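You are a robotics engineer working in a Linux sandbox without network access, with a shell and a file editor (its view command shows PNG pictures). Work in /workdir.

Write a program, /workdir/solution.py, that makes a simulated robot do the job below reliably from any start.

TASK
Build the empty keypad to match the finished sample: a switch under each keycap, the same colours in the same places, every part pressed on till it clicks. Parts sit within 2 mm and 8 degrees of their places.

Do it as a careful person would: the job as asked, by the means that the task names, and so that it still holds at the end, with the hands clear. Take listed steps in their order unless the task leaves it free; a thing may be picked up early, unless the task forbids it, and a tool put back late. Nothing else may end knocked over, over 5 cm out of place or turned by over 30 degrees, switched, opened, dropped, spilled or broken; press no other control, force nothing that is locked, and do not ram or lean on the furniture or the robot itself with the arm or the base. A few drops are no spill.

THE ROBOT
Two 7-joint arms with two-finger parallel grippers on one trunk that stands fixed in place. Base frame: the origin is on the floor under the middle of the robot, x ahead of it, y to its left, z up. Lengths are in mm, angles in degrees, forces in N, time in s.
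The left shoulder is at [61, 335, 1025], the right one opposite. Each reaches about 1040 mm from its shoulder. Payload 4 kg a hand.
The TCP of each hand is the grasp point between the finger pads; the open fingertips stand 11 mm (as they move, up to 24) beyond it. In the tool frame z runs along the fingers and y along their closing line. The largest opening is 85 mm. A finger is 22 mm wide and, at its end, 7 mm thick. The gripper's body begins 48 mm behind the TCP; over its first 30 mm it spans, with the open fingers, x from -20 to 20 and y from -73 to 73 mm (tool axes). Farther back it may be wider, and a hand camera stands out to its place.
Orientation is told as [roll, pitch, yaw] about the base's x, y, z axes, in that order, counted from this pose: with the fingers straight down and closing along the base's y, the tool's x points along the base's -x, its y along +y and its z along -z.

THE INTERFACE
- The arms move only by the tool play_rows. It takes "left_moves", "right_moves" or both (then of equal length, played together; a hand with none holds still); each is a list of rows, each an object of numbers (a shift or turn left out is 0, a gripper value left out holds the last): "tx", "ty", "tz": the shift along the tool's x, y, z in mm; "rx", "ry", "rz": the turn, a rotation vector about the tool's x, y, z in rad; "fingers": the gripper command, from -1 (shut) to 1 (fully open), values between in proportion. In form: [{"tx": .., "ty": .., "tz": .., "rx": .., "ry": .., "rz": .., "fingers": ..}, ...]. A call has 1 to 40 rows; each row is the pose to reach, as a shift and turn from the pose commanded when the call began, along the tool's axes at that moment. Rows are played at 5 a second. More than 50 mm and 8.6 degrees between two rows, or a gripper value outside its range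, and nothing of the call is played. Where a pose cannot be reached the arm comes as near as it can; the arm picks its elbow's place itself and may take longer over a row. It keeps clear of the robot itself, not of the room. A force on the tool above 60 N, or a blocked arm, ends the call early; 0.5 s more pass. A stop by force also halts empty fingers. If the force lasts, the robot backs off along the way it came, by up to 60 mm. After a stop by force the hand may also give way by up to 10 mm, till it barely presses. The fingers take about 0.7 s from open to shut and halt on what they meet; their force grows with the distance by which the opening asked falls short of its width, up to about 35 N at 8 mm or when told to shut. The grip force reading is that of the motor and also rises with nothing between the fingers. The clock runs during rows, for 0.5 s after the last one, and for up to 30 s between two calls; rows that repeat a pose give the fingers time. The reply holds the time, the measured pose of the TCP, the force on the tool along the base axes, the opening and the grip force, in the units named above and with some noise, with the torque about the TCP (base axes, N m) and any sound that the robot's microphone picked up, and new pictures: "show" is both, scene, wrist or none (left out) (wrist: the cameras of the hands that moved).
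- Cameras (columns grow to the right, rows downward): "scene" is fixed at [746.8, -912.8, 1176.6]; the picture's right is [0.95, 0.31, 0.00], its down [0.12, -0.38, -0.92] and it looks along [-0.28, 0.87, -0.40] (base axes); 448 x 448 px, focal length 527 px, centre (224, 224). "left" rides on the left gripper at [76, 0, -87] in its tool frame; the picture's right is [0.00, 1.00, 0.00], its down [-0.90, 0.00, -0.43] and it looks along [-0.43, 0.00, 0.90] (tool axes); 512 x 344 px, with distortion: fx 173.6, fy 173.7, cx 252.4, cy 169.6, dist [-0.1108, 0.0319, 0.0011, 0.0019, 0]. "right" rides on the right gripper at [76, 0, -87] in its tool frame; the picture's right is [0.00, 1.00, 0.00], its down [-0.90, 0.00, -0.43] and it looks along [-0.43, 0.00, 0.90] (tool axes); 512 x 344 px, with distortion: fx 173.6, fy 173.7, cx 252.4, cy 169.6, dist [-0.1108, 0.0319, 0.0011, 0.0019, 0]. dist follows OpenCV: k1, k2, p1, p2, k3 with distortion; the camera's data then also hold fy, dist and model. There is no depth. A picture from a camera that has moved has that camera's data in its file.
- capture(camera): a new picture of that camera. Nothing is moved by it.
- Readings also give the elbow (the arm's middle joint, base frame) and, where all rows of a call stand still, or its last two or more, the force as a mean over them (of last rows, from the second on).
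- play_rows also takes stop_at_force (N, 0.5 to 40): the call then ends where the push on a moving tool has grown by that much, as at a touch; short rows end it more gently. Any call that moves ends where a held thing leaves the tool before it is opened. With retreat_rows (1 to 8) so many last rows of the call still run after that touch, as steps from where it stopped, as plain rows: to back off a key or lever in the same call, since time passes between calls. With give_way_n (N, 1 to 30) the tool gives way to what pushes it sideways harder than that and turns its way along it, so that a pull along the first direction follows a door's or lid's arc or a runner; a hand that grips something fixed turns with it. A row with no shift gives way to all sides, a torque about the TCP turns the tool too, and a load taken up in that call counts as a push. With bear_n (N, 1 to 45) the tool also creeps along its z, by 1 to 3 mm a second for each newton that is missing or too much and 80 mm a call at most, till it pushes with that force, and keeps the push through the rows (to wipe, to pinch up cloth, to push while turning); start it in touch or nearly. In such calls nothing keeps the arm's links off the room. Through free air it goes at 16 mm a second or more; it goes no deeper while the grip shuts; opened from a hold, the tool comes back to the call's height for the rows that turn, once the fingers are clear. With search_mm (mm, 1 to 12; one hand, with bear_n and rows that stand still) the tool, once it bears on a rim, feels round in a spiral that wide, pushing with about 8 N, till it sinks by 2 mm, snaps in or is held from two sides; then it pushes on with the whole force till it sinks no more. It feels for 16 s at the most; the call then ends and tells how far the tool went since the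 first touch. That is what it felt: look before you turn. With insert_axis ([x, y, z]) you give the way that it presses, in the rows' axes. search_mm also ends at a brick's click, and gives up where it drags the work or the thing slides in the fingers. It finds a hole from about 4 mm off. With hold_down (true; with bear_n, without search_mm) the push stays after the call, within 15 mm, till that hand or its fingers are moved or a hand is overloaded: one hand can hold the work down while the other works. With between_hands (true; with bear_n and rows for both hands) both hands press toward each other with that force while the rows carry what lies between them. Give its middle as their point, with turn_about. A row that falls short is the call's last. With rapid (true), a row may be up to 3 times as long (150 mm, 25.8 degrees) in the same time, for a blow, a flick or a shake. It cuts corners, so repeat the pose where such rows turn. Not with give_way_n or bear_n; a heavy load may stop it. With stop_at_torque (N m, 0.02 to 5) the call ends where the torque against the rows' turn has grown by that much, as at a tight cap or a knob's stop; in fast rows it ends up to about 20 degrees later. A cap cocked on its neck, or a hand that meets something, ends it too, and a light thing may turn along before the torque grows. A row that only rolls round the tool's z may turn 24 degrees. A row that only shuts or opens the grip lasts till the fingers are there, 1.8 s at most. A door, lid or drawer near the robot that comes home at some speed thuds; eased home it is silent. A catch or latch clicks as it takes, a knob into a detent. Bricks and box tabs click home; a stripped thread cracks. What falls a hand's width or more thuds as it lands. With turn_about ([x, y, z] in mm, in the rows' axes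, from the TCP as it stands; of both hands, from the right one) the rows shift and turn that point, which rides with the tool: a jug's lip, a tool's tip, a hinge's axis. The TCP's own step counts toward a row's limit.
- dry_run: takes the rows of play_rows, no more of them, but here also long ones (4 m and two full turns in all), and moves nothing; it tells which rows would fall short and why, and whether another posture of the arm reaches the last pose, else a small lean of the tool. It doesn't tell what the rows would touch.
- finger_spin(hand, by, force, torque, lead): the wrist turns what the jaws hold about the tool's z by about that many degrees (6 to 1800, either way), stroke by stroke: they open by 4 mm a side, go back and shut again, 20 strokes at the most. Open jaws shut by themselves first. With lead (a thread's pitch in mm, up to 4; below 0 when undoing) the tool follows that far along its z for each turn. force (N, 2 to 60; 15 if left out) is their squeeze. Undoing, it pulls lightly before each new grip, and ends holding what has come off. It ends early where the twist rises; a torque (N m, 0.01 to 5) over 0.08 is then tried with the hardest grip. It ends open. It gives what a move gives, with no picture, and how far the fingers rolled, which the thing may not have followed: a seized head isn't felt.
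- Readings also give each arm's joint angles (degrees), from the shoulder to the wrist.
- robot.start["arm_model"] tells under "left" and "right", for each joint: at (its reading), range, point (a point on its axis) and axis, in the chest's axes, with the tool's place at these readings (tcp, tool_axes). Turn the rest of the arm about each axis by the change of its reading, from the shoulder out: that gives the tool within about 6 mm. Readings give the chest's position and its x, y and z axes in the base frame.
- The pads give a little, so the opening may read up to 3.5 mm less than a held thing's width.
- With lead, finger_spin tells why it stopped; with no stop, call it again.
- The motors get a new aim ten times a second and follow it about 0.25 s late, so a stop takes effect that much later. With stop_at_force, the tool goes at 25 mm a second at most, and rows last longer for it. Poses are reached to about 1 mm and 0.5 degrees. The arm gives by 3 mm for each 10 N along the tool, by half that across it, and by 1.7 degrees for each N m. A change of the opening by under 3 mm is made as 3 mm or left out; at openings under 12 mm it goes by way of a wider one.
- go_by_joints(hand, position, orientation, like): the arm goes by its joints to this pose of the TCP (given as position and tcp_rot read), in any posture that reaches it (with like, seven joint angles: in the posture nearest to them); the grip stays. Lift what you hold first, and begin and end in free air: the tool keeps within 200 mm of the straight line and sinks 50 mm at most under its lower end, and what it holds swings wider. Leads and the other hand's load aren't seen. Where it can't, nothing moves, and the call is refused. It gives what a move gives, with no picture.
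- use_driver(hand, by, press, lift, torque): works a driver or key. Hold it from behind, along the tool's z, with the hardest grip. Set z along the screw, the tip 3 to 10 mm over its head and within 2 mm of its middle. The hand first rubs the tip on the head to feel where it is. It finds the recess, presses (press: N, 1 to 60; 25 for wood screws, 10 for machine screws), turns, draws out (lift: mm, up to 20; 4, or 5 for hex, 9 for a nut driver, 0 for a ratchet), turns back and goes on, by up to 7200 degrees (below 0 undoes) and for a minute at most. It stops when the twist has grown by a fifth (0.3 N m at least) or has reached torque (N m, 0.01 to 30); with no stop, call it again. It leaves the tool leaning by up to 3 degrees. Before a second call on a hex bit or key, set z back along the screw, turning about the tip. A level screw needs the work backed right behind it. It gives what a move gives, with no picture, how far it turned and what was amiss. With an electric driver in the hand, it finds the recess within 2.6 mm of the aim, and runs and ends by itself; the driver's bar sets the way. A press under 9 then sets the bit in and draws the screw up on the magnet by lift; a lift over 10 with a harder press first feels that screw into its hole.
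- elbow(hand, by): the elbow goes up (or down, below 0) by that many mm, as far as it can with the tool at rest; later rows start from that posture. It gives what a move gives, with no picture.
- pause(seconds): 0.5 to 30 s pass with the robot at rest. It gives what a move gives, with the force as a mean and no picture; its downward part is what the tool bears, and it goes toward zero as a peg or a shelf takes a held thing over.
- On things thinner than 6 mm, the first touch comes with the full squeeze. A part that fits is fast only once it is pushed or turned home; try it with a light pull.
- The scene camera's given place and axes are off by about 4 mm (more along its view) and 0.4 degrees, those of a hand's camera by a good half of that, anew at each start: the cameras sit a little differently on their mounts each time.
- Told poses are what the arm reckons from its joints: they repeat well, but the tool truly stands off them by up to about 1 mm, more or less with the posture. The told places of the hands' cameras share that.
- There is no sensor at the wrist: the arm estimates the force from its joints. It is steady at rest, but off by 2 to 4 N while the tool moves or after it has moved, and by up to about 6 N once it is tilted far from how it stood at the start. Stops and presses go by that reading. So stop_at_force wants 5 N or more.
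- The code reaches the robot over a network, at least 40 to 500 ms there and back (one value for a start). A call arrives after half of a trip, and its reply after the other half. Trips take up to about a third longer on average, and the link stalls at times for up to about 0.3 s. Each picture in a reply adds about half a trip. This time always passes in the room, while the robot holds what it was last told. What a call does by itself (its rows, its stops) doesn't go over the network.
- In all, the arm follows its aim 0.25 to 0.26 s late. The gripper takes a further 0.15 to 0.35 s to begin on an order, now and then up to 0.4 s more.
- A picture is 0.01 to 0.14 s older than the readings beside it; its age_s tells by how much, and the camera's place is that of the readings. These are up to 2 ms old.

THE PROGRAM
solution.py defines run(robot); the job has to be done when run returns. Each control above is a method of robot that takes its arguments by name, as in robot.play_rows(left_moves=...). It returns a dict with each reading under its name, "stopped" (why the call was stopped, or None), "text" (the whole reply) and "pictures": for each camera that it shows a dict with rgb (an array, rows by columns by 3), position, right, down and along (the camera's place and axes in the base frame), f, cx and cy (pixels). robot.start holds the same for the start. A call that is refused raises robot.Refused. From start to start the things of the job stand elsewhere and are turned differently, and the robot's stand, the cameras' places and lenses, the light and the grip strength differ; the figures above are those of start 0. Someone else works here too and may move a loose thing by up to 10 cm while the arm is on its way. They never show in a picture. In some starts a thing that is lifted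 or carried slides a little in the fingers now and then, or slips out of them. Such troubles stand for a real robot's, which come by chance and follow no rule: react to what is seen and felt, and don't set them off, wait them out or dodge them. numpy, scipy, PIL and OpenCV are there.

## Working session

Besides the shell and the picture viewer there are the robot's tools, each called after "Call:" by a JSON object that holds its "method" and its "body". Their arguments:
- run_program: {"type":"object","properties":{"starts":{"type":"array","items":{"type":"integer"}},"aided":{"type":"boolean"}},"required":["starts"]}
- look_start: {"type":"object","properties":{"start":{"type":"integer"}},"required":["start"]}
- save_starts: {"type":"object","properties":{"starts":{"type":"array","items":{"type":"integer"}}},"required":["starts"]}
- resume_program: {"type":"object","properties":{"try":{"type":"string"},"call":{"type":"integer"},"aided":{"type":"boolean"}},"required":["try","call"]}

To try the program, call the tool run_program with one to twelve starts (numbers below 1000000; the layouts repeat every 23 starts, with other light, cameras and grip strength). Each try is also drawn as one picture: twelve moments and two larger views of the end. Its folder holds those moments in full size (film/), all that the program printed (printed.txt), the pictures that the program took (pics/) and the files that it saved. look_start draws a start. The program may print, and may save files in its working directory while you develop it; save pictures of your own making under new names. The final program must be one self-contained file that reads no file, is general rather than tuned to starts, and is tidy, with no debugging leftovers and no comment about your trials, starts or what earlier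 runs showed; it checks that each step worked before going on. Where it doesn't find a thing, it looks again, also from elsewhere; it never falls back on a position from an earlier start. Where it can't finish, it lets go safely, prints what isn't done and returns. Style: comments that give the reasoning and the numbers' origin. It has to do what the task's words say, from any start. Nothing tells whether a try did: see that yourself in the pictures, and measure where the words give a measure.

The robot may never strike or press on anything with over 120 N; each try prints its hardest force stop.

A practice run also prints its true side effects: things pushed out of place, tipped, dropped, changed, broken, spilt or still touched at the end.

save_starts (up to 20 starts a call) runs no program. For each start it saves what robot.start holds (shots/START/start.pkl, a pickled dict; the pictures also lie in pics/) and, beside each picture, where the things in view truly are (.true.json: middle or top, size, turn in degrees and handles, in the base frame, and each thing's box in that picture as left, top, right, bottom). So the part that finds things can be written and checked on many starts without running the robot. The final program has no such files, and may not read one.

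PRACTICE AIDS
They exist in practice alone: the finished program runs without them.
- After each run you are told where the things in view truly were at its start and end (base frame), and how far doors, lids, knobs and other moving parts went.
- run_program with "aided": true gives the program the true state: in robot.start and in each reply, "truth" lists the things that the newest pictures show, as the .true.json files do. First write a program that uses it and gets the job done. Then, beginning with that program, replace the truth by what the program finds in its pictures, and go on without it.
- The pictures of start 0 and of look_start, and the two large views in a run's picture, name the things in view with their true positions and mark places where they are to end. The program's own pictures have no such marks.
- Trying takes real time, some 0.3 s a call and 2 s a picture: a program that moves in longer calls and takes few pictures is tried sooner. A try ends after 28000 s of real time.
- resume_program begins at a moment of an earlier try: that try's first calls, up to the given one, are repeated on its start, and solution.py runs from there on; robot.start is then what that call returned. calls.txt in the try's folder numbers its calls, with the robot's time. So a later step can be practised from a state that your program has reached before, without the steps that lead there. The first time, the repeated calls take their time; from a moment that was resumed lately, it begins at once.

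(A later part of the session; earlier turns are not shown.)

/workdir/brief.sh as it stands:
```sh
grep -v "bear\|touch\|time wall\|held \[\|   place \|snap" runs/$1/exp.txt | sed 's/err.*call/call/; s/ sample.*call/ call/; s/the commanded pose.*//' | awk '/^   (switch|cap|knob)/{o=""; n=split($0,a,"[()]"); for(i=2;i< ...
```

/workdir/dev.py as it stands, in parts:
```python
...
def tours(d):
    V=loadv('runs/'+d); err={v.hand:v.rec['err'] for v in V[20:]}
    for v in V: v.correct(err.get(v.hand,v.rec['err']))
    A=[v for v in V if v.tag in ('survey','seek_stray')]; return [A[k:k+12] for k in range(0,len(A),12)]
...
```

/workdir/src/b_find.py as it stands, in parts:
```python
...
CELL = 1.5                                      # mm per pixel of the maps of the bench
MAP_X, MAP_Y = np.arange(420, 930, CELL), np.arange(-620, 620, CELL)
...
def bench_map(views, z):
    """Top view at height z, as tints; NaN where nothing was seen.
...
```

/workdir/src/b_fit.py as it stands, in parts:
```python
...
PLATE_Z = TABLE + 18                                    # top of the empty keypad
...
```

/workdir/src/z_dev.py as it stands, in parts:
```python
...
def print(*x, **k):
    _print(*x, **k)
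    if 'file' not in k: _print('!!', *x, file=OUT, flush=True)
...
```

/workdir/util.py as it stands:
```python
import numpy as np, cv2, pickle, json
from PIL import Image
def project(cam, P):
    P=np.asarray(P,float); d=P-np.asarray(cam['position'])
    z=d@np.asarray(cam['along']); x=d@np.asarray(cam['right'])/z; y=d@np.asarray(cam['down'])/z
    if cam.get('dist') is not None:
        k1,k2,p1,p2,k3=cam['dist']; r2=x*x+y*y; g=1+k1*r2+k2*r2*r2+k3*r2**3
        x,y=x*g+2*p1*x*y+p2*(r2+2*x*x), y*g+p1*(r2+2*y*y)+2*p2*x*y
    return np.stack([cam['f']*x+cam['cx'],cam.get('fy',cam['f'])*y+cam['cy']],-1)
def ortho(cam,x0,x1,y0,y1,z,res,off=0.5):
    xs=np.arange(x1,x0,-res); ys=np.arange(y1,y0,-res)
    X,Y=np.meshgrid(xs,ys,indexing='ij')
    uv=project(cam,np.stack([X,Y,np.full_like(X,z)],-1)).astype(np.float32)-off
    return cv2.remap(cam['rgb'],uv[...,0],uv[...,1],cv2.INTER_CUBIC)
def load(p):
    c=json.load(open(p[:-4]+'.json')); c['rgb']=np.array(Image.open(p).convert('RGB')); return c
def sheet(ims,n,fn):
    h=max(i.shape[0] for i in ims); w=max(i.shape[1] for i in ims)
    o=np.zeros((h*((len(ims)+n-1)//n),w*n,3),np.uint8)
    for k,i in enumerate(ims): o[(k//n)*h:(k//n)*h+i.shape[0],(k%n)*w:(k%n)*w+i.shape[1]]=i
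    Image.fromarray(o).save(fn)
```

```bash
cd /workdir && cat src/c_arm.py; cat src/z_dev.py x_drop.py dev.py
```

```text
# ---------------------------------------------------------------------------- the arms

TRAVEL_Z = TABLE + 62       # of the nib: a held part then clears the sample's knobs by 5 mm or more


class Setback(Exception):
    """A step didn't work out; the job goes on after a new look at the bench."""


class Arm:
    """One arm: moves given for the nib of its fingers, its readings and its camera."""

    def __init__(self, robot, hand):
        self.robot, self.hand = robot, hand
        self.side = 1 if hand == "left" else -1
        self.mount_error = np.zeros(6)
        model = robot.start["arm_model"][hand]
        joints = np.array(model["point"])
        self.shoulder = np.array(robot.start["chest position"]) + [*joints[0, :2], joints[1, 2]]
        self.hand_length = np.linalg.norm(joints[5] - model["tcp"])
        self.rest_at = np.array([440.0, 500.0 * self.side, 960.0])      # off the bench, out of the other's way
        self.azimuth, self.lean, self.resting = 0.0, 15.0, False
        self.clicks = 0
        self.note(robot.start)

    def note(self, reply):
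        self.at = np.array(reply[self.hand + "_position"], float)
        self.axes = Rotation.from_euler("xyz", reply[self.hand + "_tcp_rot"], degrees=True).as_matrix() @ FINGERS_DOWN
        self.nib = self.at + self.axes @ NIB
        # The tool's y is level in all poses used, so two angles tell how it stands.
        azimuth = np.degrees(np.arctan2(self.axes[0, 1], -self.axes[1, 1]))
        lean = np.degrees(np.arctan2(self.axes[2, 0], -self.axes[2, 2]))
        if np.hypot(azimuth - self.azimuth, lean - self.lean) > 3:      # else keep the angles asked for
            self.azimuth, self.lean = azimuth, lean
        self.width = reply[self.hand + "_width"]
        self.force = np.array(reply[self.hand + "_contact_force"], float)
        self.stopped = reply["stopped"]
        self.clicks += any(line.startswith("heard") and ("snap" in line or "click" in line)
                           for line in reply["text"].splitlines())
        return reply

    def reaches(self, nib, azimuth, lean):
        wrist = nib - leaning(azimuth, lean) @ (NIB + [0, 0, self.hand_length]) - self.shoulder
        sideways = wrap(azimuth - np.degrees(np.arctan2(wrist[1], wrist[0])))
        # The elbow's range of 2 to 145 degrees puts the wrist 300 to 735 mm from the shoulder;
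        # the wrist's ranges don't let the fingers point back at the robot.
        return 325 < np.linalg.norm(wrist) < 727 and abs(sideways) < 125 and abs(azimuth) < 140

    def play(self, rows, **options):
        return self.note(self.robot.play_rows(**{self.hand + "_moves": rows}, **options))

    def rows_to(self, nib, azimuth, lean, step):
        """Rows that take the nib along a straight line while the tool turns evenly."""
        swing = np.array([azimuth - self.azimuth, lean - self.lean])
        count = int(max(1, np.linalg.norm(nib - self.nib) / step + 0.99, np.linalg.norm(swing) / 6 + 0.99))
        shares = np.arange(1, count + 1) / count
        if count > 2:                           # half steps at both ends start and stop it softly
            shares = np.r_[(np.arange(count) + 0.5) / count, 1]
        rows = []
        for share in shares:
            axes = leaning(*([self.azimuth, self.lean] + share * swing))
            at = self.nib + share * (nib - self.nib) - axes @ NIB
            values = np.r_[self.axes.T @ (at - self.at), np.radians(spin_of(self.axes.T @ axes))]
            rows.append(dict(zip(("tx", "ty", "tz", "rx", "ry", "rz"), values.tolist())))
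        return rows

    def move(self, nib, azimuth=None, lean=None, width=None, step=30, **options):
        """Move through free air; a setback if the hand doesn't get there."""
        nib = np.asarray(nib, float)
        azimuth, lean = self.azimuth if azimuth is None else azimuth, self.lean if lean is None else lean
        rows = self.rows_to(nib, azimuth, lean, step)
        if len(rows) > 40:                      # a call takes 40 rows at most
            self.move((self.nib + nib) / 2, (self.azimuth + azimuth) / 2, (self.lean + lean) / 2, width, step)
            return self.move(nib, azimuth, lean, width, step, **options)
        self.resting = False
        self.play(rows if width is None else [dict(row, fingers=width / 42.5 - 1) for row in rows], **options)
        miss = np.linalg.norm(np.r_[self.nib - nib, spin_of(self.axes.T @ leaning(azimuth, lean))])
        if self.stopped or miss > 5:
            raise Setback(f"the {self.hand} hand didn't get to {nib.round()}: {self.stopped or 'out of reach'}")
        self.azimuth, self.lean = azimuth, lean

    def rise(self):
        if self.nib[2] < TRAVEL_Z - 3:
            self.move([*self.nib[:2], TRAVEL_Z], step=15)

    def can_move(self, nib, azimuth, lean):
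        """Whether the joints allow the move from the present posture, and 50 mm down from its end."""
        rows = self.rows_to(nib, azimuth, lean, 30)
        rows = rows[::-1][::len(rows) // 39 + 1][::-1] + self.rows_to(nib - 50 * UP, azimuth, lean, 30)[-1:]
        return "fall short" not in self.robot.dry_run(**{self.hand + "_moves": rows})["text"]

    def travel(self, place, azimuth, lean, width=None, z=TRAVEL_Z):
        """Go over a place, keeping above all that stands on the bench."""
        self.rise()
        nib = np.r_[place[:2], z]
        if not self.can_move(nib, azimuth, lean):
            # The posture drifts from move to move. It is set anew high over the bench's bare front.
            high = np.array([min(self.nib[0], 620), self.nib[1], TABLE + 140])
            self.play(self.rows_to(high, self.azimuth, self.lean, 30))
            self.take_posture([min(nib[0], 620), nib[1], high[2]], azimuth, lean)
        self.move(nib, azimuth, lean, width)

    def shift(self, *offsets, **options):
        """Rows that shift the commanded pose by these offsets in the base frame."""
        self.play([dict(zip(("tx", "ty", "tz"), (self.axes.T @ offset).tolist())) for offset in offsets], **options)

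    def settle(self, nib):
        """Bring the nib exactly over a point nearby.

        The arm ignores changes of under 1 mm, so each correction rides on a short hop."""
        for attempt in range(5):
            miss = nib - self.nib
            if np.hypot(*miss[:2]) < 0.3:
                break
            miss *= 1 if attempt == 0 else 0.7
            self.shift(miss + 4 * UP, miss, miss)

    def touch_down(self, depth):
        """Go straight down until the tool touches; tells whether it did."""
        self.free_force = self.force            # the reading's offset, while nothing is touched
        self.shift(*[-d * UP for d in np.linspace(0, depth, int(depth / 2) + 2)[1:]], stop_at_force=5)
        return bool(self.stopped)

    def load(self):
        return self.force - self.free_force

    def bear(self, force, wiggle=0.0):
        """One step towards a purely vertical push of this many N.

        The arm is a spring of about 2.7 N/mm along its length and 1.25 N/mm across, so a push
        commanded straight down would also shove the loose keypad away."""
        along = (self.nib - self.shoulder) / np.linalg.norm(self.nib - self.shoulder)
        excess = (self.load() - force * UP) * [0.6, 0.6, 1]
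        offset = excess / 1.25 + (1 / 2.7 - 1 / 1.25) * (excess @ along) * along
        circle = [offset + wiggle * heading(angle) for angle in range(0, 720, 90)] if wiggle else []
        self.shift(offset, *circle, offset, offset)

    def unload(self):
        for attempt in range(5):
            self.bear(0)
            if np.abs(self.load()).max() < 3:
                break

    def fingers(self, width):
        self.play([{"fingers": width / 42.5 - 1}])

    def look(self):
        """A picture at rest: it is up to 0.14 s older than the pose that comes with it."""
        reply = self.play([{}, {}], show="wrist")
        return View(reply["pictures"][self.hand], self.at, self.axes, self.width, self.mount_error)

    def take_posture(self, nib, azimuth, lean):
        """Swing into the working posture: elbow up, the rolling joints in the middle of their ranges."""
        axes = leaning(azimuth, lean)
        angles = Rotation.from_matrix(axes @ FINGERS_DOWN).as_euler("xyz", degrees=True)
        self.note(self.robot.go_by_joints(hand=self.hand, position=(nib - axes @ NIB).tolist(),
                                          orientation=angles.tolist(), like=[0, 25, 0, 100, 0, 45, 0]))
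        self.azimuth, self.lean = azimuth, lean

    def rest(self):
        if not self.resting:
            if self.nib[2] < self.rest_at[2]:
                self.travel(self.rest_at, 0, 15, z=self.rest_at[2])
            self.take_posture(self.rest_at, 0, 15)
            self.resting = True


# ---- development only
import pickle, traceback, time as _time
np.set_printoptions(suppress=True, linewidth=220, precision=2)
LOG = []; OUT = open('exp.txt', 'w'); CALLS = [0]
def P(*x): print(*x, file=OUT, flush=True)
_print = print
def print(*x, **k):
    _print(*x, **k)
    if 'file' not in k: _print('!!', *x, file=OUT, flush=True)
def hook(cls, name, before=None, after=None):
    f = getattr(cls, name) if cls else globals()[name]
    def g(*a, **k):
        if before: before(*a, **k)
        r = f(*a, **k)
        if after: after(r, *a, **k)
        return r
    if cls: setattr(cls, name, g)
    else: globals()[name] = g
def _noted(r, a, reply):
    a.reply = reply; CALLS[0] += 1
    h = [l for l in reply['text'].splitlines() if l.startswith('heard') or (l.startswith('stopped') and 'as much as was asked' not in l)]
    if h: P('      [call %d t=%.0f]' % (CALLS[0]-2, reply['time_s']), h, a.nib, a.width)
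hook(Arm, 'note', after=_noted)
def _looked(v, a):
    import sys
    r = a.reply; tag = sys._getframe(2).f_code.co_name
    if tag == 'picture_bench': tag = sys._getframe(3).f_code.co_name
    LOG.append(dict(pic=r['pictures'][a.hand], width=a.width, hand=a.hand, tag=tag, truth=r.get('truth'), at=a.at, axes=a.axes, err=a.mount_error, built=list(JOB[0].built), pad=JOB[0].pad, call=CALLS[0]-2, held=JOB[0].held and JOB[0].held.part.kind, hang=JOB[0].held and JOB[0].held.hang, sample=JOB[0].sample))
hook(Arm, 'look', after=_looked)
JOB = [None]; SITE = [np.zeros(3)]
hook(Job, '__init__', before=lambda j, r: JOB.__setitem__(0, j))
hook(Arm, 'take_posture', after=lambda r, a, nib, az, lean: nib is not a.rest_at and P('   REPOSE', a.hand, np.array(nib), az, lean, a.reply[a.hand + '_joint angles']))
def _surveyed(r, j, n):
    P('survey', n, 'pad', j.pad, 'sample', j.sample, 'err', [a.mount_error for a in j.arms], 'call', CALLS[0]-2)
    for k in ('switch', 'cap', 'knob'): P('  ', k, ' '.join('(%.0f,%.0f %s%.2f)' % (*p.foot[:2], 't%d ' % p.tilt if p.tilt else '', p.misfit) for p in j.parts if p.kind == k))
hook(Job, 'survey', after=_surveyed)
hook(Job, 'pick', before=lambda j, p, w: P('pick', p.kind, p.foot[:2], '%.0f t%d' % (p.yaw, p.tilt), w[1].hand, 'cost %.0f az %.0f lean %.0f open %.0f' % (w[0], *w[2:5]), 'call', CALLS[0]-2, 'pic', len(LOG)),
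     after=lambda r, j, p, w: P('   picked', p.foot[:2], 'misfit %.2f' % FP[0].misfit, 'w', w[1].width, 'hang %.1f' % j.held.hang))
hook(Job, 'seek_stray', after=lambda r, j: (P('STRAY', r, 'pic', len(LOG)), LOG[-1].update(parts=[dict(vars(p)) for p in j.parts])))
hook(Job, 'grasp', before=lambda j, p, a, az, op, tolerance: tolerance > 5 and P('   rough', p.foot, a.hand, az, a.lean, op), after=lambda r, j, p, a, az, op, tolerance: tolerance > 5 and P('   got', a.width))
FP = [None]
hook(None, 'fit_part', after=lambda r, *a: FP.__setitem__(0, r))
hook(Job, 'put_down', after=lambda r, j, *a, **k: P('   put down', j.parts[-1].foot, 'yaw', j.parts[-1].yaw, 'tilt', j.parts[-1].tilt))
hook(None, 'fit_held', after=lambda r, v, kind, foot, *a, **k: P('   held', (r[0]-foot), *['%.2f' % x for x in r[1:]]))
def _sited(r, j, a, place, az): SITE[0] = r; P('   place', place, 'pad', j.pad, LAST[0])
LAST = [None]
hook(None, 'locate_pad', after=lambda r, *a, **k: LAST.__setitem__(0, (len(r[1]), r[2], '%.2f' % max([s.misfit for s in r[1].values()] + [0]))))
hook(Job, 'sight_place', after=_sited)
OFF = [np.zeros(3)]
hook(Job, 'sight_held', after=lambda r, *a, **k: OFF.__setitem__(0, r))
def _st(a): return '%s F%s' % (np.round(a.nib + (OFF[0] if JOB[0].held else 0) - SITE[0], 1), np.round(a.load(), 0))
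hook(Arm, 'touch_down', after=lambda r, a, d: P('    touch', _st(a)))
hook(Arm, 'bear', after=lambda r, a, f, **k: P('     bear', f, _st(a)))
ROUNDS, PATIENCE = 30, 4
TIMES = {'look': [0, 0], 'move': [0, 0], 'sim': [0, 0]}
_play = Arm.play
def _timed(self, rows, **o):
    t = _time.time(); r = _play(self, rows, **o); e = TIMES['look' if 'show' in o else 'move']; e[0] += 1; e[1] += _time.time() - t
    return r
Arm.play = _timed
T0 = _time.time()
hook(Job, 'next_step', before=lambda j: P('  time wall %.0f cpu %.0f sim %.0f' % (_time.time()-T0, _time.process_time(), max(a.reply['time_s'] for a in j.arms)), [(k, v[0], round(v[1])) for k, v in TIMES.items()]))
_run = run
def run(robot):
    try: _run(robot)
    except Exception: P(traceback.format_exc()); raise
    finally:
        for c in LOG: c['pic'] = {k: v for k, v in c['pic'].items()}
        pickle.dump(LOG, open('log.pkl', 'wb'))

# experiment: let go of parts over the keypads, to try the recovery
DROP_AT = [3, 7, 9, 12, 16]
_install = Job.install
def install(job, place):
    n = 18 - len(job.missing())
    if n in DROP_AT:
        DROP_AT.remove(n)
        rng = np.random.default_rng(int(abs(job.first[2][0][1]) * 1000) + n)
        arm = job.held.arm; az = wrap(job.pad[2] + job.approach(arm, place))
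        for k in range(200):
            pose = job.sample if rng.random() < 0.2 else job.pad
            t = on_pad(pose, [rng.uniform(-45, 35), rng.uniform(-85, 55), 0]); t[2] = TRAVEL_Z
            lean = rng.choice([15, 30, 45, 60]); d = heading(rng.uniform(0, 360))
            if arm.reaches(t, az, lean) and arm.reaches(t - 25 * d, az, lean) and arm.reaches(t + 25 * d, az, lean): break
        arm.travel(t - 15 * d, az, lean)
        P('DROP', job.held.part.kind, t, 'lean', lean, 'call', CALLS[0] - 2)
        arm.move(t + 15 * d, width=40, step=15)
        job.held = None
        raise Setback('test drop')
    _install(job, place)
Job.install = install
import pickle, time, glob, sys, os, json
for f in ('a_geom','b_fit','b_find'): exec(open(f'/workdir/src/{f}.py').read())
from util import sheet
np.set_printoptions(suppress=True, linewidth=200, precision=2)
def loadv(d):
    L=pickle.load(open(d+'/log.pkl','rb')); out=[]
    for c in L:
        v=View(c['pic'],c['at'],c['axes'],c['width'],np.array(c.get('err',np.zeros(6)))); v.hand=c['hand']; v.tag=c['tag']; v.truth=c['truth']; v.rec=c; out.append(v)
    return out
def truth(V):
    T={}
    for v in V:
        t=v.truth or []
        for x in (t['things'] if isinstance(t,dict) else t): T[(x['name'],tuple(x['centre']))]=x
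    return list(T.values())
for f in ('c_arm','d_job'): exec(open(f'/workdir/src/{f}.py').read())
def tours(d):
    V=loadv('runs/'+d); err={v.hand:v.rec['err'] for v in V[20:]}
    for v in V: v.correct(err.get(v.hand,v.rec['err']))
    A=[v for v in V if v.tag in ('survey','seek_stray')]; return [A[k:k+12] for k in range(0,len(A),12)]
def fakejob(S0):
    j=Job.__new__(Job); j.built=[None]*10; j.refused=[]; j.failed=[]
    s,p=find_keypads(S0); j.sample=confirm_pad(S0,s,['cap']*8,SAMPLE_Z); j.pad=confirm_pad(S0,p,j.built,PLATE_Z)
    c=bench_map(S0,SAMPLE_TOP); j.wanted=[tint_at(c,q) for q in on_pad(j.sample,PLACES)]
    j.room=None; t=refind(j,S0); j.room=room_map(t,j.parts); j.first=(0,S0,(j.sample,j.pad),[p.outline() for p in j.parts]); return j
def refind(j,S):
    t=bench_map(S,TABLE+11); j.found=find_parts(S,spots(t,j.sample,j.pad),list(filter(j.needed,SOLIDS)),j.room)
    j.parts=[part for kind in SOLIDS for part in j.match([p for p in j.found if p.kind==kind],kind)]; return t
def show(j): return ' '.join('%s%s%d(%.0f,%.0f %.2f)'%('' if p in j.parts else '*',p.kind[0],p.tilt,*p.foot[:2],p.misfit) for p in j.found if p.misfit>0.17 or p.tilt or p not in j.parts)+' n=%d/%d'%(len(j.parts),len(j.missing()))
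```

```bash
cd /workdir && sed -n 1,260p src/d_job.py
```

```text
# ---------------------------------------------------------------------------- the job

# With the fingers straight down the keypad is out of reach. At this lean it isn't, the fingers
# pass on both sides of a row of keys, and the camera looks straight down on the nib.
LEAN = 45
LEANS = (60, 45, 30, 15, 0, -15, -30)           # beyond these the body or the camera nears the bench
ROUNDS, PATIENCE = 40, 5    # looks at the bench: in all, and in a row without getting hold of a part

# Per kind, in mm: its width as the fingers read it and the nib's height over its foot; over the plate:
# the foot's height on first touch when the aim is off, the height under which it has entered,
# and the height of the face that is pressed.
WIDTH = {"switch": 15.4, "cap": 17.6, "knob": 20.8}
GRIP = {"switch": 6.5, "cap": 2.2, "knob": 5.0}
RIM = {"switch": 0.0, "cap": 10.5, "knob": 15.0}
ENTERED = {"switch": -3.2, "cap": 8.9, "knob": 8.0}
FACE = {"switch": 7.0, "cap": 18.0, "knob": 19.0}

# Width and height over the plate of what stands at a place, for keeping the fingers clear of it.
BULK = {"switch": (15, 10.5), "cap": (16, 18), "knob": (20, 19), "shaft": (6, 15)}

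# Offsets of the aim for one try after another; the lead-ins catch a part from about 1 mm off.
NUDGES = [(0, 0), (0, 0), (0.8, 0), (-0.8, 0), (0, 0.8), (0, -0.8)]


def nib_for(part, azimuth, lean):
    """Where the nib goes to grip a part; the more upright the fingers, the farther behind its middle.

    With the fingers leaning back, the pads' other corner is the lowest. A tipped part is gripped so
    that it reaches as low as the pads once it is turned: let fall from 5 mm, it topples again."""
    height = (2.5 if part.tilt else GRIP[part.kind]) + 22 * np.sin(np.radians(max(0, -lean)))
    behind = 5.5 if part.tilt else 11 * (1 - min(lean, LEAN) / LEAN)
    return part.foot + height * UP - behind * heading(azimuth)


def righting(part, azimuth, lean):
    """For a part gripped like this: the lean that brings it nearest to upright, and the tilt then left."""
    upright = lean + (part.tilt if abs(wrap(azimuth - part.yaw)) < 90 else -part.tilt)
    return min(((other, wrap(upright - other)) for other in LEANS), key=lambda way: abs(way[1]))


def gripper_points(width):
    """Points all over the gripper, from the nib, in the tool frame."""
    blocks = gripper_blocks(width)
    for count in (3, 6, 10):                    # fill in between the corners along y, x and z
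        share = np.linspace(0, 1, count)[:, None, None, None]
        blocks = np.concatenate(blocks[:, ::2] + share * (blocks[:, 1::2] - blocks[:, ::2]))
    return blocks[:, 0] - NIB


def square(width):
    return np.array([[-width, -width], [width, width]]) / 2


class Held:
    """A part in the fingers, as it was gripped."""

    def __init__(self, arm, part):
        self.arm, self.part = arm, part
        self.hang = arm.nib[2] - part.foot[2]   # from the nib down to the foot
        self.middle = arm.axes.T @ (part.foot + MIDDLE[part.kind] * UP - arm.nib)
        self.righted = righting(part, arm.azimuth, arm.lean)


class Job:
    def __init__(self, robot):
        self.robot = robot
        self.arms = [Arm(robot, "left"), Arm(robot, "right")]
        self.sample = self.pad = None           # the keypads' poses
        self.wanted = None                      # the tint at each place of the sample
        self.first = None                       # the first look: tour, views, keypads' poses, parts' outlines
        self.room = None                        # see room_map
        self.parts = []
        self.built = [None] * len(PLACES)       # the last part that clicked in at each place
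        self.held = None
        self.grasps = 0
        self.failed = []                        # grips: (hand, foot, azimuth, lean)
        self.misses = [0] * len(PLACES)
        self.refused = []                       # (place, tint): went on there, but wouldn't click

    def needed(self, kind):
        """The places that still lack a part of this kind."""
        places = range(len(KEYS), len(PLACES)) if kind == "knob" else range(len(KEYS))
        return [k for k in places if self.built[k] not in (kind, "cap")]

    def missing(self):
        return [f"the {kind} at place {k + 1}" for kind in SOLIDS for k in self.needed(kind)]

    # ------------------------------------------------------------------------ looking

    def use(self, arm):
        for other in self.arms:
            if other is not arm:
                other.rest()

    def picture_bench(self, tour):
        """Each hand's views of its half of the bench; three tours look from slightly different places."""
        dx, dy, z = [(0, 0, 85), (-25, 55, 100), (15, -45, 75)][tour % 3]
        views = {}
        for arm in self.arms:
            self.use(arm)
            views[arm.hand] = []
            for x, y in ((510, 400), (510, 230), (510, 60), (665, 60), (665, 230), (665, 400)):
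                arm.travel([x + dx, (y + dy) * arm.side], 0, 15, width=85, z=TABLE + z)
                views[arm.hand].append(arm.look())
        return views

    def survey(self, tour):
        """Find the keypads and the loose parts anew."""
        by_hand = self.picture_bench(tour)
        views = sum(by_hand.values(), [])
        poses = find_keypads(views, None if self.first is None else [self.sample, self.pad])
        if poses is None:
            raise Setback("the two keypads are not to be seen")
        if self.first is None:
            self.calibrate(by_hand, poses[1])
            poses = find_keypads(views, [poses[0], self.pad]) or poses
        sample = confirm_pad(views, poses[0], ["cap"] * len(KEYS), SAMPLE_Z)
        pad = confirm_pad(views, poses[1], self.built, PLATE_Z)
        if sample is None or pad is None:
            raise Setback("the keypads' keys are not seen well enough")
        self.sample, self.pad = sample, pad
        if self.first is None:
            colours = bench_map(views, SAMPLE_TOP)
            self.wanted = [tint_at(colours, place) for place in on_pad(sample, PLACES)]
        tints = bench_map(views, TABLE + 11)
        found = find_parts(views, spots(tints, sample, pad), list(filter(self.needed, SOLIDS)), self.room)
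        self.parts = [part for kind in SOLIDS for part in self.match([p for p in found if p.kind == kind], kind)]
        if self.first is None:
            self.first = (tour, views, (sample, pad), [part.outline() for part in self.parts])
            self.room = room_map(tints, self.parts)

    def match(self, parts, kind):
        """Those of the parts that the open places need. Matching all at once settles near colours."""
        places = self.needed(kind)
        if kind == "switch":
            for part in parts:
                part.places = places
            return parts[:len(places)]
        gaps = np.array([tint_gap(part.tint, self.wanted[place]) + part.misfit / 4
                         + sum(k == place and tint_gap(part.tint, tint) < 0.1 for k, tint in self.refused) / 5
                         for part in parts for place in places]).reshape(len(parts), len(places))
        for i, j in zip(*linear_sum_assignment(np.minimum(gaps, 0.8))):
            if gaps[i, j] < 0.8:
                parts[i].places = [places[j]]
        return [part for part in parts if part.places]

    def seek_stray(self):
        """Where a part lies that has fallen on or against something; None if none is seen.

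        There its shape is hard to fit, but it shows when the first pictures are taken again."""
        tour, first_views, first_poses, vacated = self.first
        views = sum(self.picture_bench(tour).values(), [])
        known = vacated + [part.outline() for part in self.parts]
        for kind, site in zip(self.built, on_pad(self.pad, PLACES)):
            for fitted in ("switch", "cap") if kind == "cap" else filter(None, [kind]):
                known.append(Part(fitted, site + SEAT[fitted] * UP, self.pad[2]).outline())
        poses = (self.sample, self.pad)
        changes = [change(then, now, zip(first_poses, poses), known) for then, now in zip(first_views, views)]
        return find_stray(views, changes, poses)

    def calibrate(self, views, pad):
        """Add views of the empty keypad from other sides, which tell a camera's error from its place."""
        more = {hand: list(own) for hand, own in views.items()}
        for arm in self.arms[::-1]:
            self.use(arm)
            for azimuth, lean in ((arm.side * 45, 30), (0, 45), (-arm.side * 90, 45)):
                nib = np.r_[pad[:2], TABLE + 75] - 60 * heading(azimuth)
                for step in range(40):
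                    if arm.reaches(nib, azimuth, lean):
                        arm.travel(nib, azimuth, lean, z=nib[2])
                        more[arm.hand].append(arm.look())
                        break
                    nib[:2] += 0.02 * (arm.shoulder - nib)[:2]
        found = calibrate(more, pad)
        if found is None:
            raise Setback("the empty keypad's sockets are not seen well enough")
        self.pad = found[0]
        for arm in self.arms:
            arm.mount_error = found[1][arm.hand]

    # ------------------------------------------------------------------------ planning

    def clearance(self, nib, azimuth, lean, width, part):
        """The gripper's least distance from the keypads and the parts other than this one."""
        points = nib + gripper_points(width) @ leaning(azimuth, lean).T
        boxes = [(PLATE, self.pad, PLATE_Z), (CARD, self.sample, TABLE + 7), (PLATE, self.sample, SAMPLE_Z + 1)]
        boxes += [(square(20), np.r_[other.foot[:2], other.yaw], TABLE + 18)
                  for other in self.parts if 8 < np.linalg.norm(other.foot - part.foot) < 90]
        on_keypad = self.built[:len(KEYS)] + [kind or "shaft" for kind in self.built[len(KEYS):]]
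        on_sample = ["cap"] * len(KEYS) + ["knob"] * len(SHAFTS)
        for pose, z, kinds in ((self.pad, PLATE_Z, on_keypad), (self.sample, SAMPLE_Z + 1, on_sample)):
            boxes += [(square(BULK[kind][0]), np.r_[site[:2], pose[2]], z + BULK[kind][1])
                      for kind, site in zip(kinds, on_pad(pose, PLACES)) if kind and np.linalg.norm(site - nib) < 90]
        low = points[points[:, 2] < max(nib[2], SAMPLE_TOP) + 12]
        gap = min(np.maximum(beyond(box, pose, low[:, :2]), low[:, 2] - top).min() for box, pose, top in boxes)
        # Other people's things stand at the back of the bench, so the hand keeps to the front.
        return gap, max(0, points[:, 0].max() - self.pad[0] - 80)

    def handling(self, part, arm, nib, azimuth, lean):
        """The cost of having the fingers round a part in this way, and their opening."""
        if not (arm.reaches(nib, azimuth, lean) and arm.reaches(np.r_[nib[:2], TRAVEL_Z], azimuth, lean)):
            return np.inf, 0
        failures = sum(hand == arm.hand and np.linalg.norm(at - part.foot) < 15
                       and abs(turned - azimuth) + abs(leant - lean) < 10 for hand, at, turned, leant in self.failed)
        cost, options = 60 * failures + abs(azimuth + 50 * arm.side) / 10, []
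        for opening, narrow in ((WIDTH[part.kind] + 12, 0), (WIDTH[part.kind] + 6, 3)):
            gap, intrusion = self.clearance(nib, azimuth, lean, opening, part)
            options.append((cost + narrow + 100 * max(0, 2.5 - gap) + 2 * max(0, 8 - gap) + 10 * intrusion, opening))
            if gap > 2.5:
                break
        return min(options)

    def grips(self, part, arms, leans):
        """Ways to pick a part up, the best first: (cost, arm, azimuth, lean, opening)."""
        ways = []
        for azimuth in wrap(part.yaw + np.arange(0, 360, 180 if part.tilt % 180 else 15 if part.kind == "knob" else 90)):
            for lean in leans:
                # A tipped part falls upright from 30 degrees; one on its head needs two turns.
                unturned = abs(righting(part, azimuth, lean)[1]) - 90 * (part.tilt > 120)
                awkward = abs(lean - LEAN) / 10 + max(0, unturned) / 5 + max(0, unturned - 30) * 2
                for arm in arms:
                    cost, opening = self.handling(part, arm, nib_for(part, azimuth, lean), azimuth, lean)
                    if cost < np.inf:
                        ways.append((cost + awkward, arm, azimuth, lean, opening))
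        return sorted(ways, key=lambda way: way[0])

    def approach(self, arm, place):
        """The hand comes along the rows: its azimuth less the keypad's yaw; None if it doesn't reach."""
        site = on_pad(self.pad, PLACES[place])
        return next((quarter for quarter in (-90 * arm.side, 90 * arm.side)
                     if all(arm.reaches(site + z * UP, wrap(self.pad[2] + quarter), LEAN) for z in (0, 45))), None)

    def free_spots(self, near, room):
        """Bare places on the bench, no farther back than the keypad; the nearest first."""
        grid = MAP_GRID[::8, ::8][self.room[::8, ::8] > room - 10]
        free = (grid[:, 0] < self.pad[0] + 40) & (np.abs(grid[:, 1]) < 330)
        free &= (beyond(PLATE, self.pad, grid) > room - 10) & (beyond(CARD, self.sample, grid) > room - 10)
        for part in self.parts:
            free &= np.linalg.norm(grid - part.foot[:2], axis=1) > room
        return [np.r_[spot, TABLE] for spot in sorted(grid[free], key=lambda spot: np.linalg.norm(spot - near[:2]))]

    def pairs(self, kind):
        """Which loose part of this kind may go to which place now."""
        return [(part, place) for part in self.parts if part.kind == kind for place in part.places
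                if self.built[place] == ("switch" if kind == "cap" else None)]

    def next_step(self):
        """Fit one part, or bring one within reach. Knobs go on before the caps hide the switches,
        which are the best landmarks."""
        pairs = next(filter(None, map(self.pairs, ("switch", "knob", "cap"))), None)
        if pairs is None:
            raise Setback("the parts still needed are not to be seen")
        ways = {part: [] if part.tilt else self.grips(part, self.arms, [LEAN]) for part in dict(pairs)}
        able = {place: [arm for arm in self.arms if self.approach(arm, place) is not None] for part, place in pairs}
        # Places that only one arm reaches get the first choice of parts; changing arms takes time.
        direct = [(way[0] + 30 * way[1].resting + 50 * len(able[place]) + part.misfit * 50 + place, part, place, way)
                  for part, place in pairs for way in ways[part] if way[1] in able[place] and way[0] < 50]
        if direct:
```

```bash
cd /workdir && sed -n 261,500p src/d_job.py
```

```text
            part, place, way = min(direct, key=lambda choice: choice[0])[1:]
            self.pick(part, way)
            self.install(place)
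            return
        relays = [(way[0], part, place, way) for part, place in pairs if able[place]
                  for way in self.grips(part, self.arms, LEANS)[:1]]
        cost, part, place, way = min(relays, key=lambda choice: choice[0], default=(np.inf, *pairs[0], None))
        if cost > 200 and able[place]:          # it can't be gripped squarely without risk
            self.retrieve(part.foot, cost - 100)
        if way is None:
            raise Setback("the parts or places left are out of reach")
        self.pick(part, way)
        self.put_down(able[place])
        if part.tilt:
            raise Setback(f"a tipped {part.kind} has been turned, and may have fallen either way")

    # ------------------------------------------------------------------------ handling

    def pick(self, part, way):
        """Look at the part from close by and lift it."""
        arm, azimuth, lean, opening = way[1:]
        self.use(arm)
        self.failed.append((arm.hand, part.foot, azimuth, lean))       # struck off again when it works
        arm.travel(nib_for(part, azimuth, lean), azimuth, lean, width=45)
        seen = fit_part([arm.look()], part.kind, part.tilt, part.foot)
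        if (seen is None or seen.misfit > max(part.misfit + 0.12, 0.33)
                or (part.kind == "cap" and tint_gap(seen.tint, part.tint) > 0.35)):
            raise Setback(f"a {part.kind} is no longer where it was")
        if part.tilt % 180 or part.kind != "knob":
            swing = wrap(seen.yaw - part.yaw, 180 if part.tilt % 180 else 90)
            part.yaw, azimuth = part.yaw + swing, azimuth + swing
        part.foot = seen.foot
        self.grasp(part, arm, azimuth, opening, tolerance=1.3)
        self.parts.remove(part)
        self.failed.pop()
        arm.rise()

    def grasp(self, part, arm, azimuth, opening, tolerance):
        nib = nib_for(part, azimuth, arm.lean)
        arm.move(nib + 22 * UP, azimuth, width=opening, step=15)
        arm.move(nib, step=5, stop_at_force=8)
        arm.fingers(0)
        if abs(arm.width - WIDTH[part.kind]) > tolerance:
            raise Setback(f"the fingers shut to {arm.width:.1f} mm on a {part.kind}")
        self.held = Held(arm, part)
        self.grasps += 1

    def retrieve(self, middle, most=700):
        """Lift a stray part into the open. It is gripped like the largest part, a knob,
        as low as the fingers can shut without touching a keypad."""
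        stray = Part("knob", np.r_[middle[:2], max(TABLE - 2, middle[2] - 18)])
        for lift in range(10):
            for cost, arm, azimuth, lean, opening in self.grips(stray, self.arms, LEANS[:4]):
                nib = nib_for(stray, azimuth, lean)
                if cost < most and all(self.clearance(nib, azimuth, lean, width, stray)[0] > 0.7
                                      for width in (opening, 16, 2)):
                    self.use(arm)
                    self.failed.append((arm.hand, stray.foot, azimuth, lean))
                    arm.travel(nib, azimuth, lean, width=opening, z=max(TRAVEL_Z, nib[2] + 25))
                    self.grasp(stray, arm, azimuth, opening, tolerance=12)
                    arm.move(arm.nib + 15 * UP, step=5)
                    self.put_down(self.arms)
                    raise Setback("a stray part has been put in the open")
            stray.foot[2] += 2

    def check_grip(self):
        if self.held.arm.width < 8:             # no part is thinner than 11 mm
            raise Setback(f"the {self.held.part.kind} slipped")

    def landings(self, takers):
        """Ways to put the held part down so that it can be taken again: (it then, nib, azimuth, opening)."""
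        arm, part = self.held.arm, self.held.part
        lean, left = self.held.righted
        tilt = min(TILTS[part.kind], key=lambda tilt: abs(tilt - abs(left)))
        for spot in self.free_spots((arm.nib + np.r_[self.pad[0] - 120, self.pad[1], TABLE]) / 2, 45):
            for azimuth in arm.side * np.array([-60, -90, -30, 0, 30, 60, 90]):
                landed = Part(part.kind, spot, azimuth + 180 * (left < 0), tilt, part.tint, places=part.places)
                nib = spot + MIDDLE[part.kind] * UP - leaning(azimuth, lean) @ self.held.middle
                cost, opening = self.handling(landed, arm, nib, azimuth, lean)
                onward = cost < 20 and self.grips(landed, *((self.arms, LEANS) if tilt else (takers, [LEAN])))
                if onward and onward[0][0] < 25:
                    yield landed, nib, azimuth, opening

    def put_down(self, takers):
        """Put the held part on a bare spot, as upright as the hand can turn it, for one of these arms."""
        arm, lean = self.held.arm, self.held.righted[0]
        for landed, nib, azimuth, opening in self.landings(takers):
            break
        else:
            raise Setback("there is no room to put a part down")
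        self.failed.append((arm.hand, landed.foot, azimuth, lean))
        arm.travel(nib, azimuth, lean)
        arm.move([*nib[:2], TABLE + 24], step=15)
        arm.touch_down(28)
        self.check_grip()
        arm.fingers(opening)
        self.held = None
        self.failed.pop()
        self.parts.append(landed)
        arm.rise()

    def sight_held(self, site, azimuth):
        """From the nib to the held part's foot, seen against bare wood with the hand turned as it will fit it."""
        arm, part = self.held.arm, self.held.part
        for spot in self.free_spots(site, 36):
            if arm.reaches(np.r_[spot[:2], TRAVEL_Z], azimuth, LEAN):
                arm.travel(spot, azimuth, LEAN)
                view = arm.look()
                self.check_grip()
                return fit_held(view, part.kind, arm.nib - self.held.hang * UP, turn(azimuth))[0] - arm.nib
        raise Setback("there is no bare spot to look at a held part")

    def sight_place(self, arm, place, azimuth):
        """Where a place is now: the keypad is loose. The picture is taken from just behind it,
        so that it shares the errors of the camera and the arm with that of the held part."""
        site = on_pad(self.pad, PLACES[place])
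        for behind in (26, 60):
            arm.travel(site - behind * heading(azimuth), azimuth, LEAN)
            pose, agreed, others = locate_pad(arm.look(), self.pad, self.built, near=site)
            if len(agreed) >= 2 and others <= len(agreed) / 3:
                self.pad = pose
                return on_pad(pose, PLACES[place])
        raise Setback("the keypad is not where it was")

    def install(self, place):
        arm, part, hang = self.held.arm, self.held.part, self.held.hang
        kind, clicks, quarter = part.kind, arm.clicks, self.approach(arm, place)
        to_foot = self.sight_held(on_pad(self.pad, PLACES[place]), wrap(self.pad[2] + quarter))
        site = self.sight_place(arm, place, arm.azimuth)
        over = site + [*NUDGES[self.misses[place] % len(NUDGES)], RIM[kind] + 4] - to_foot
        arm.move([*over[:2], arm.nib[2]], wrap(self.pad[2] + quarter))
        arm.move(over, step=10)
        arm.settle(over)
        arm.touch_down(RIM[kind] - SEAT[kind] + 12)
        self.check_grip()

        def foot():
            return arm.nib[2] - hang - PLATE_Z

        for force in (5, 8, 8, 11, 14):         # a light push and a wiggle ease it down the lead-in
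            if foot() > SEAT[kind] + 2.3 - (kind == "cap") and arm.clicks == clicks:
                arm.bear(force, wiggle=1.5)
        entered = foot() < ENTERED[kind]
        for force in (14, 20, 26):
            if entered and foot() > SEAT[kind] - 1.5 and arm.clicks == clicks:     # lower: it slides in the grip
                arm.bear(force)
        arm.unload()
        if not entered and arm.clicks == clicks:
            # It missed, or has shifted in the fingers; a new grip sets both right.
            self.misses[place] += 1
            self.put_down([arm])
            return
        arm.fingers(WIDTH[kind] + 7)
        self.held = None
        if arm.clicks == clicks:
            self.press_home(arm, site + FACE[kind] * UP)
        if arm.clicks == clicks:
            self.refused.append((place, part.tint))
            self.take_off(arm, part, site)
            raise Setback(f"a {kind} went on but would not click")
        self.built[place] = kind
        arm.move([*arm.nib[:2], TRAVEL_Z], width=WIDTH[kind] + 7, step=15)

    def press_home(self, arm, face):
        """Press from above: the grip passes on only 15 to 25 N, and a click may take 45."""
        clicks = arm.clicks
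        arm.move([*arm.nib[:2], face[2] + 12], step=8)
        arm.fingers(7)                          # the fingertips straddle a switch's stem
        arm.move(face + 8 * UP)
        arm.touch_down(14)
        for force in (18, 28, 36, 44, 51, 51):
            if arm.clicks == clicks:
                arm.bear(force)
        arm.unload()

    def take_off(self, arm, part, site):
        part.foot, part.yaw = site + SEAT[part.kind] * UP, arm.azimuth
        arm.move([*site[:2], PLATE_Z + 28], step=8)
        arm.fingers(WIDTH[part.kind] + 8)
        arm.move(nib_for(part, arm.azimuth, LEAN) + UP, step=5, stop_at_force=8)
        arm.fingers(0)
        self.held = Held(arm, part)

    def recover(self):
        """After a setback: nothing in the hands, and both clear of the bench."""
        if self.held:
            self.held.arm.fingers(0)
            if self.held.arm.width > 2:
                self.put_down(self.arms)
        self.held = None
        for arm in self.arms:
            if arm.nib[2] < TRAVEL_Z - 3 and arm.width > 5:
                arm.fingers(arm.width + 4)
            arm.rise()

    def build(self, tour):
        self.recover()
        self.survey(tour)
        if len(self.parts) < len(self.missing()) and tour > self.first[0]:
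            middle = self.seek_stray()
            if middle is not None:
                self.retrieve(middle)
        for step in range(3 * len(PLACES)):
            if self.missing():
                self.next_step()

    def withdraw(self):
        self.recover()
        for arm in self.arms:
            arm.rest()


def worked(robot, action, *arguments):
    try:
        action(*arguments)
    except (Setback, robot.Refused) as setback:
        print("Setback:", setback)
        return False
    return True


def run(robot):
    job = Job(robot)
    worked(robot, job.withdraw)
    idle = 0
    for tour in range(ROUNDS):
        if job.missing() and idle < PATIENCE:
            grasps = job.grasps
            worked(robot, job.build, tour)
            idle = idle + 1 if job.grasps == grasps else 0
    any(worked(robot, job.withdraw) for attempt in range(4))
    print("Not done: " + ", ".join(job.missing()) if job.missing() else "Done: every part clicked into its place.")
```

```bash
cd /workdir && ls runs | tail -8; cat > t1.py <<'E'
from dev import *
T=tours('020_start28'); print(len(T))
for k in (0,len(T)-1):
    S=T[k]; print(k,S[0].rec['pad'],S[0].rec['built'])
S=T[-1]
ims=[]
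for S in (T[0],T[-4],T[-1]):
    m=bench_map(S,PLATE_Z+2); im=np.clip(np.exp(np.nan_to_num(m)+S[0].wood)-12,0,255).astype(np.uint8)
    c=int((57-MAP_Y[0])/CELL); r=int((690-MAP_X[0])/CELL)
    ims.append(cv2.resize(im[r-70:r+70,c-220:c+130],None,fx=2,fy=2))
cv2.imwrite('v/a1.png',np.vstack(ims)[...,::-1])
E
OMP_NUM_THREADS=1 python3 t1.py; sh brief.sh 020_start33 | cut -c1-150; sh brief.sh 020_start24 | cut -c1-150
```

```text
018_start23
018_start26
019_start23
019_start26
020_start24
020_start25
020_start28
020_start33
11
0 None [None, None, None, None, None, None, None, None, None, None]
10 [697.09  57.92   0.72] ['switch', 'switch', 'switch', 'switch', 'switch', 'switch', 'switch', 'switch', 'knob', None]
survey 0 pad [699.89  56.87  -0.06] call 42 |s 8 |c 8 |k 2
DROP switch [675.65 -11.92 812.  ] lean 60 call 120
survey 1 pad [699.06  58.18   0.54] call 147 |s 4 |c 8 |k 2
STRAY [696.   7. 774.] pic 52
   rough [696.   7. 764.] right 45.0 15 32.8
   got 15.7
   put down [612.   4. 750.] yaw 60 tilt 0
survey 2 pad [699.58  57.4    1.08] call 214 |s 5 |c 8 |k 2
DROP switch [672.11 -19.79 812.  ] lean 30 call 339
survey 3 pad [699.28  57.81   1.01] call 368 |s 1 (770,-118 t90 0.10) |c 8 |k 2
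pick switch [ 769.71 -118.41] 205 t90 right cost 122 az 25 lean 30 open 27 call 368 pic 89
   put down [612. -32. 750.] yaw 120 tilt 0
survey 4 pad [699.24  57.5    0.94] call 407 |s 1 |c 8 |k 2
DROP knob [677.23   3.3  812.  ] lean 30 call 454
!! Setback: the keypads' keys are not seen well enough
survey 6 pad [699.09  32.     1.14] call 511 |s 0 |c 8 |k 0
STRAY [676.5   7.  786. ] pic 145
   rough [676.5   7.  770. ] left -90.0 45 32.8
   got 20.7
      [call 549 t=1251] ['stopped in row 4 (left hand): the held thing left the tool; 
!! Setback: the left hand didn't get to [612.   4. 774.]: stopped in row 4 (left hand): the held thing left the tool; 
survey 7 pad [698.85  57.38   0.84] call 577 |s 0 |c 8 |k 1 (643,-38 t180 0.18)
pick knob [643.4  -37.84] -9 t180 right cost 7 az 51 lean 45 open 33 call 577 pic 157
   put down [612.   4. 750.] yaw 120 tilt 90
survey 8 pad [698.96  56.81   1.22] call 616 |s 0 |c 8 |k 1 (616,5 t90 0.38)
pick knob [616.23   4.58] 299 t90 left cost 20 az -61 lean 0 open 33 call 616 pic 170
   put down [600.   4. 750.] yaw 60 tilt 0
survey 9 pad [698.74  57.51   0.87] call 655 |s 0 |c 8 |k 1 (595,-5 t180 0.11)
pick knob [594.58  -5.21] -3 t180 right cost 2 az 57 lean 60 open 33 call 655 pic 183
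   put down [600.   4. 750.] yaw 120 tilt 90
survey 10 pad [699.02  57.46   0.88] call 694 |s 0 |c 8 |k 1 (600,5 t90 0.28)
pick knob [599.61   4.88] 477 t90 left cost 10 az -63 lean 30 open 33 call 694 pic 196
!! Setback: a knob is no longer where it was
survey 11 pad [698.61  57.02   0.8 ] call 724 |s 0 |c 8 |k 1 (599,5 t90 0.39)
pick knob [599.24   4.54] 478 t90 right cost 17 az 118 lean 0 open 33 call 724 pic 209
   put down [600.   4. 750.] yaw 60 tilt 0
survey 12 pad [698.99  57.34   0.88] call 763 |s 0 |c 8 |k 1
DROP cap [ 701.66 -250.8   812.  ] lean 30 call 846
survey 13 pad [697.92  57.63   1.48] call 875 |s 0 |c 5 |k 0
STRAY [ 694.5 -275.   795. ] pic 256
   rough [ 694.5 -275.   783. ] right 0.0 45 32.8
   got 17.9
   put down [ 600. -116.  750.] yaw 60 tilt 0
survey 14 pad [698.07  57.37   1.59] call 942 |s 0 |c 6 (602,-111 t104 0.08) |k 0
DROP cap [ 670.36 -177.39  812.  ] lean 45 call 1037
survey 15 pad [697.96  57.45   1.7 ] call 1064 |s 0 |c 1 (600,-108 t104 0.13) |k 0
STRAY [ 610.5 -119.   756. ] pic 305
   rough [ 610.5 -119.   758. ] left -45.0 45 32.8
      [call 1098 t=2503] ['stopped in row 1 (left hand): the held thing left the tool; 
!! Setback: the fingers shut to 0.0 mm on a knob
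survey 16 pad [697.81  57.17   1.65] call 1125 |s 0 |c 2 (600,-107 t104 0.08) (606,-134 t104 0.13) |k 0
pick cap [ 599.74 -107.18] 59 t104 left cost 20 az -121 lean 60 open 30 call 1125 pic 317
!! Setback: the left hand didn't get to [ 602. -102.  752.]: stopped in row 5 (left hand): the force on the tool changed by as much as was asked; 
survey 17 pad [697.96  57.42   1.7 ] call 1159 |s 0 |c 2 (600,-107 t104 0.10) (606,-135 t104 0.14) |k 0
pick cap [ 599.98 -107.15] 59 t104 right cost 23 az 59 lean -15 open 30 call 1159 pic 330
   put down [588. -32. 750.] yaw 60 tilt 0
survey 18 pad [698.02  56.98   1.65] call 1198 |s 0 |c 2 (606,-134 t104 0.11) |k 0
pick cap [ 606.16 -134.37] 131 t104 left cost 4 az -49 lean 60 open 30 call 1222 pic 346
   put down [588. -32. 750.] yaw 240 tilt 0
survey 19 pad [698.09  57.18   1.62] call 1261 |s 0 |c 1 |k 0
pick cap [588.14 -28.77] 59 t0 right cost 1 az 59 lean 45 open 30 call 1261 pic 359
!! Done: every part clicked into its place.
survey 0 pad [699.97 -43.65  -0.01] call 42 |s 8 |c 8 |k 2
DROP switch [ 724.25 -123.21  812.  ] lean 60 call 125
survey 1 pad [700.52 -43.24  -0.08] call 152 |s 5 (714,-180 t90 0.15) |c 8 |k 2
pick switch [ 713.71 -180.05] 142 t90 left cost 11 az -38 lean 30 open 27 call 244 pic 52
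   REPOSE left [ 620.   -181.35  890.  ] 90 -30 [51.5, 66.1, 65.8, 50.9, -86.3, 85.0, -94.7]
   put down [ 684. -176.  750.] yaw 270 tilt 0
survey 2 pad [699.61 -43.52  -0.22] call 285 |s 1 |c 8 |k 2
DROP switch [704.52 -24.12 812.  ] lean 30 call 292
survey 3 pad [699.62 -43.29  -0.21] call 321 |s 0 |c 8 |k 2
STRAY [694.5 -72.5 774. ] pic 90
   rough [694.5 -72.5 764. ] left -15.0 30 32.8
   got 17.6
   put down [612. -32. 750.] yaw -60 tilt 0
survey 4 pad [699.43 -43.19  -0.09] call 388 |s 1 (612,-30 t90 0.10) |c 8 |k 2
pick switch [612.1  -30.23] 277 t90 right cost 12 az 97 lean 30 open 27 call 388 pic 102
   REPOSE right [611.54 -25.99 890.  ] -90 -30 [34.0, 48.7, 41.1, 76.1, -62.8, 75.1, -69.7]
   put down [612. -32. 750.] yaw 90 tilt 0
survey 5 pad [699.64 -43.57  -0.2 ] call 429 |s 1 |c 8 |k 2
DROP knob [716.   -55.57 812.  ] lean 15 call 486
survey 6 pad [698.92 -43.59  -0.74] call 515 |s 0 |c 8 |k 0
STRAY [702.  -63.5 774. ] pic 146
   rough [702.  -63.5 764. ] left 0.0 60 32.8
   got 20.4
   put down [612. -56. 750.] yaw -60 tilt 0
survey 7 pad [698.74 -43.2   -0.71] call 582 |s 0 |c 8 |k 1 (611,-49 t90 0.36)
pick knob [611.23 -49.06] 302 t90 left cost 13 az -58 lean 0 open 33 call 582 pic 158
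   put down [588. -44. 750.] yaw -60 tilt 0
survey 8 pad [698.84 -43.58  -0.75] call 621 |s 0 |c 8 |k 1 (583,-35 t180 0.10)
pick knob [583.29 -34.77] -6 t180 right cost 4 az 54 lean 45 open 33 call 621 pic 171
   put down [576. -44. 750.] yaw 270 tilt 90
survey 9 pad [698.66 -43.4   -0.76] call 660 |s 0 |c 8 |k 1 (584,-39 t90 0.35)
pick knob [584.23 -39.31] 270 t90 right cost 6 az 90 lean 60 open 33 call 660 pic 184
   put down [576. -44. 750.] yaw 90 tilt 0
survey 10 pad [698.7  -43.2   -0.69] call 699 |s 0 |c 8 |k 1
DROP cap [ 698.42 -294.49  812.  ] lean 60 call 772
survey 11 pad [698.15 -43.66  -1.19] call 801 |s 0 |c 6 (656,-349 t104 0.21) |k 0
DROP cap [ 714.6  -253.17  812.  ] lean 15 call 890
survey 12 pad [698.58 -44.75  -1.86] call 919 |s 0 |c 1 (656,-349 t104 0.19) |k 0
STRAY [ 720. -257.  798.] pic 256
   rough [ 720. -257.  786.] right 0.0 45 26.8
   got 18.8
   put down [ 648. -176.  750.] yaw 60 tilt 0
survey 13 pad [698.62 -44.3   -1.37] call 986 |s 0 |c 2 (647,-178 t104 0.11) (656,-350 t104 0.18) |k 0
pick cap [ 647.05 -178.22] 251 t104 right cost 14 az 71 lean 45 open 30 call 986 pic 268
   put down [ 612. -116.  750.] yaw 270 tilt 0
survey 14 pad [698.78 -44.42  -1.7 ] call 1025 |s 0 |c 2 (656,-350 t104 0.22) |k 0
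   rough [ 656.16 -349.66  748.  ] right 15.0 60 32.8
   got 11.6
   put down [ 612. -212.  750.] yaw 60 tilt 0
survey 15 pad [698.57 -44.57  -1.66] call 1094 |s 0 |c 1 (616,-212 t104 0.09) |k 0
pick cap [ 615.69 -211.83] 331 t104 right cost 18 az -29 lean -30 open 30 call 1094 pic 296
   put down [ 600. -128.  750.] yaw 60 tilt 0
survey 16 pad [698.59 -44.31  -1.37] call 1133 |s 0 |c 1 |k 0
pick cap [ 598.08 -131.99] 59 t0 right cost 1 az 59 lean 45 open 30 call 1133 pic 309
!! Done: every part clicked into its place.
```

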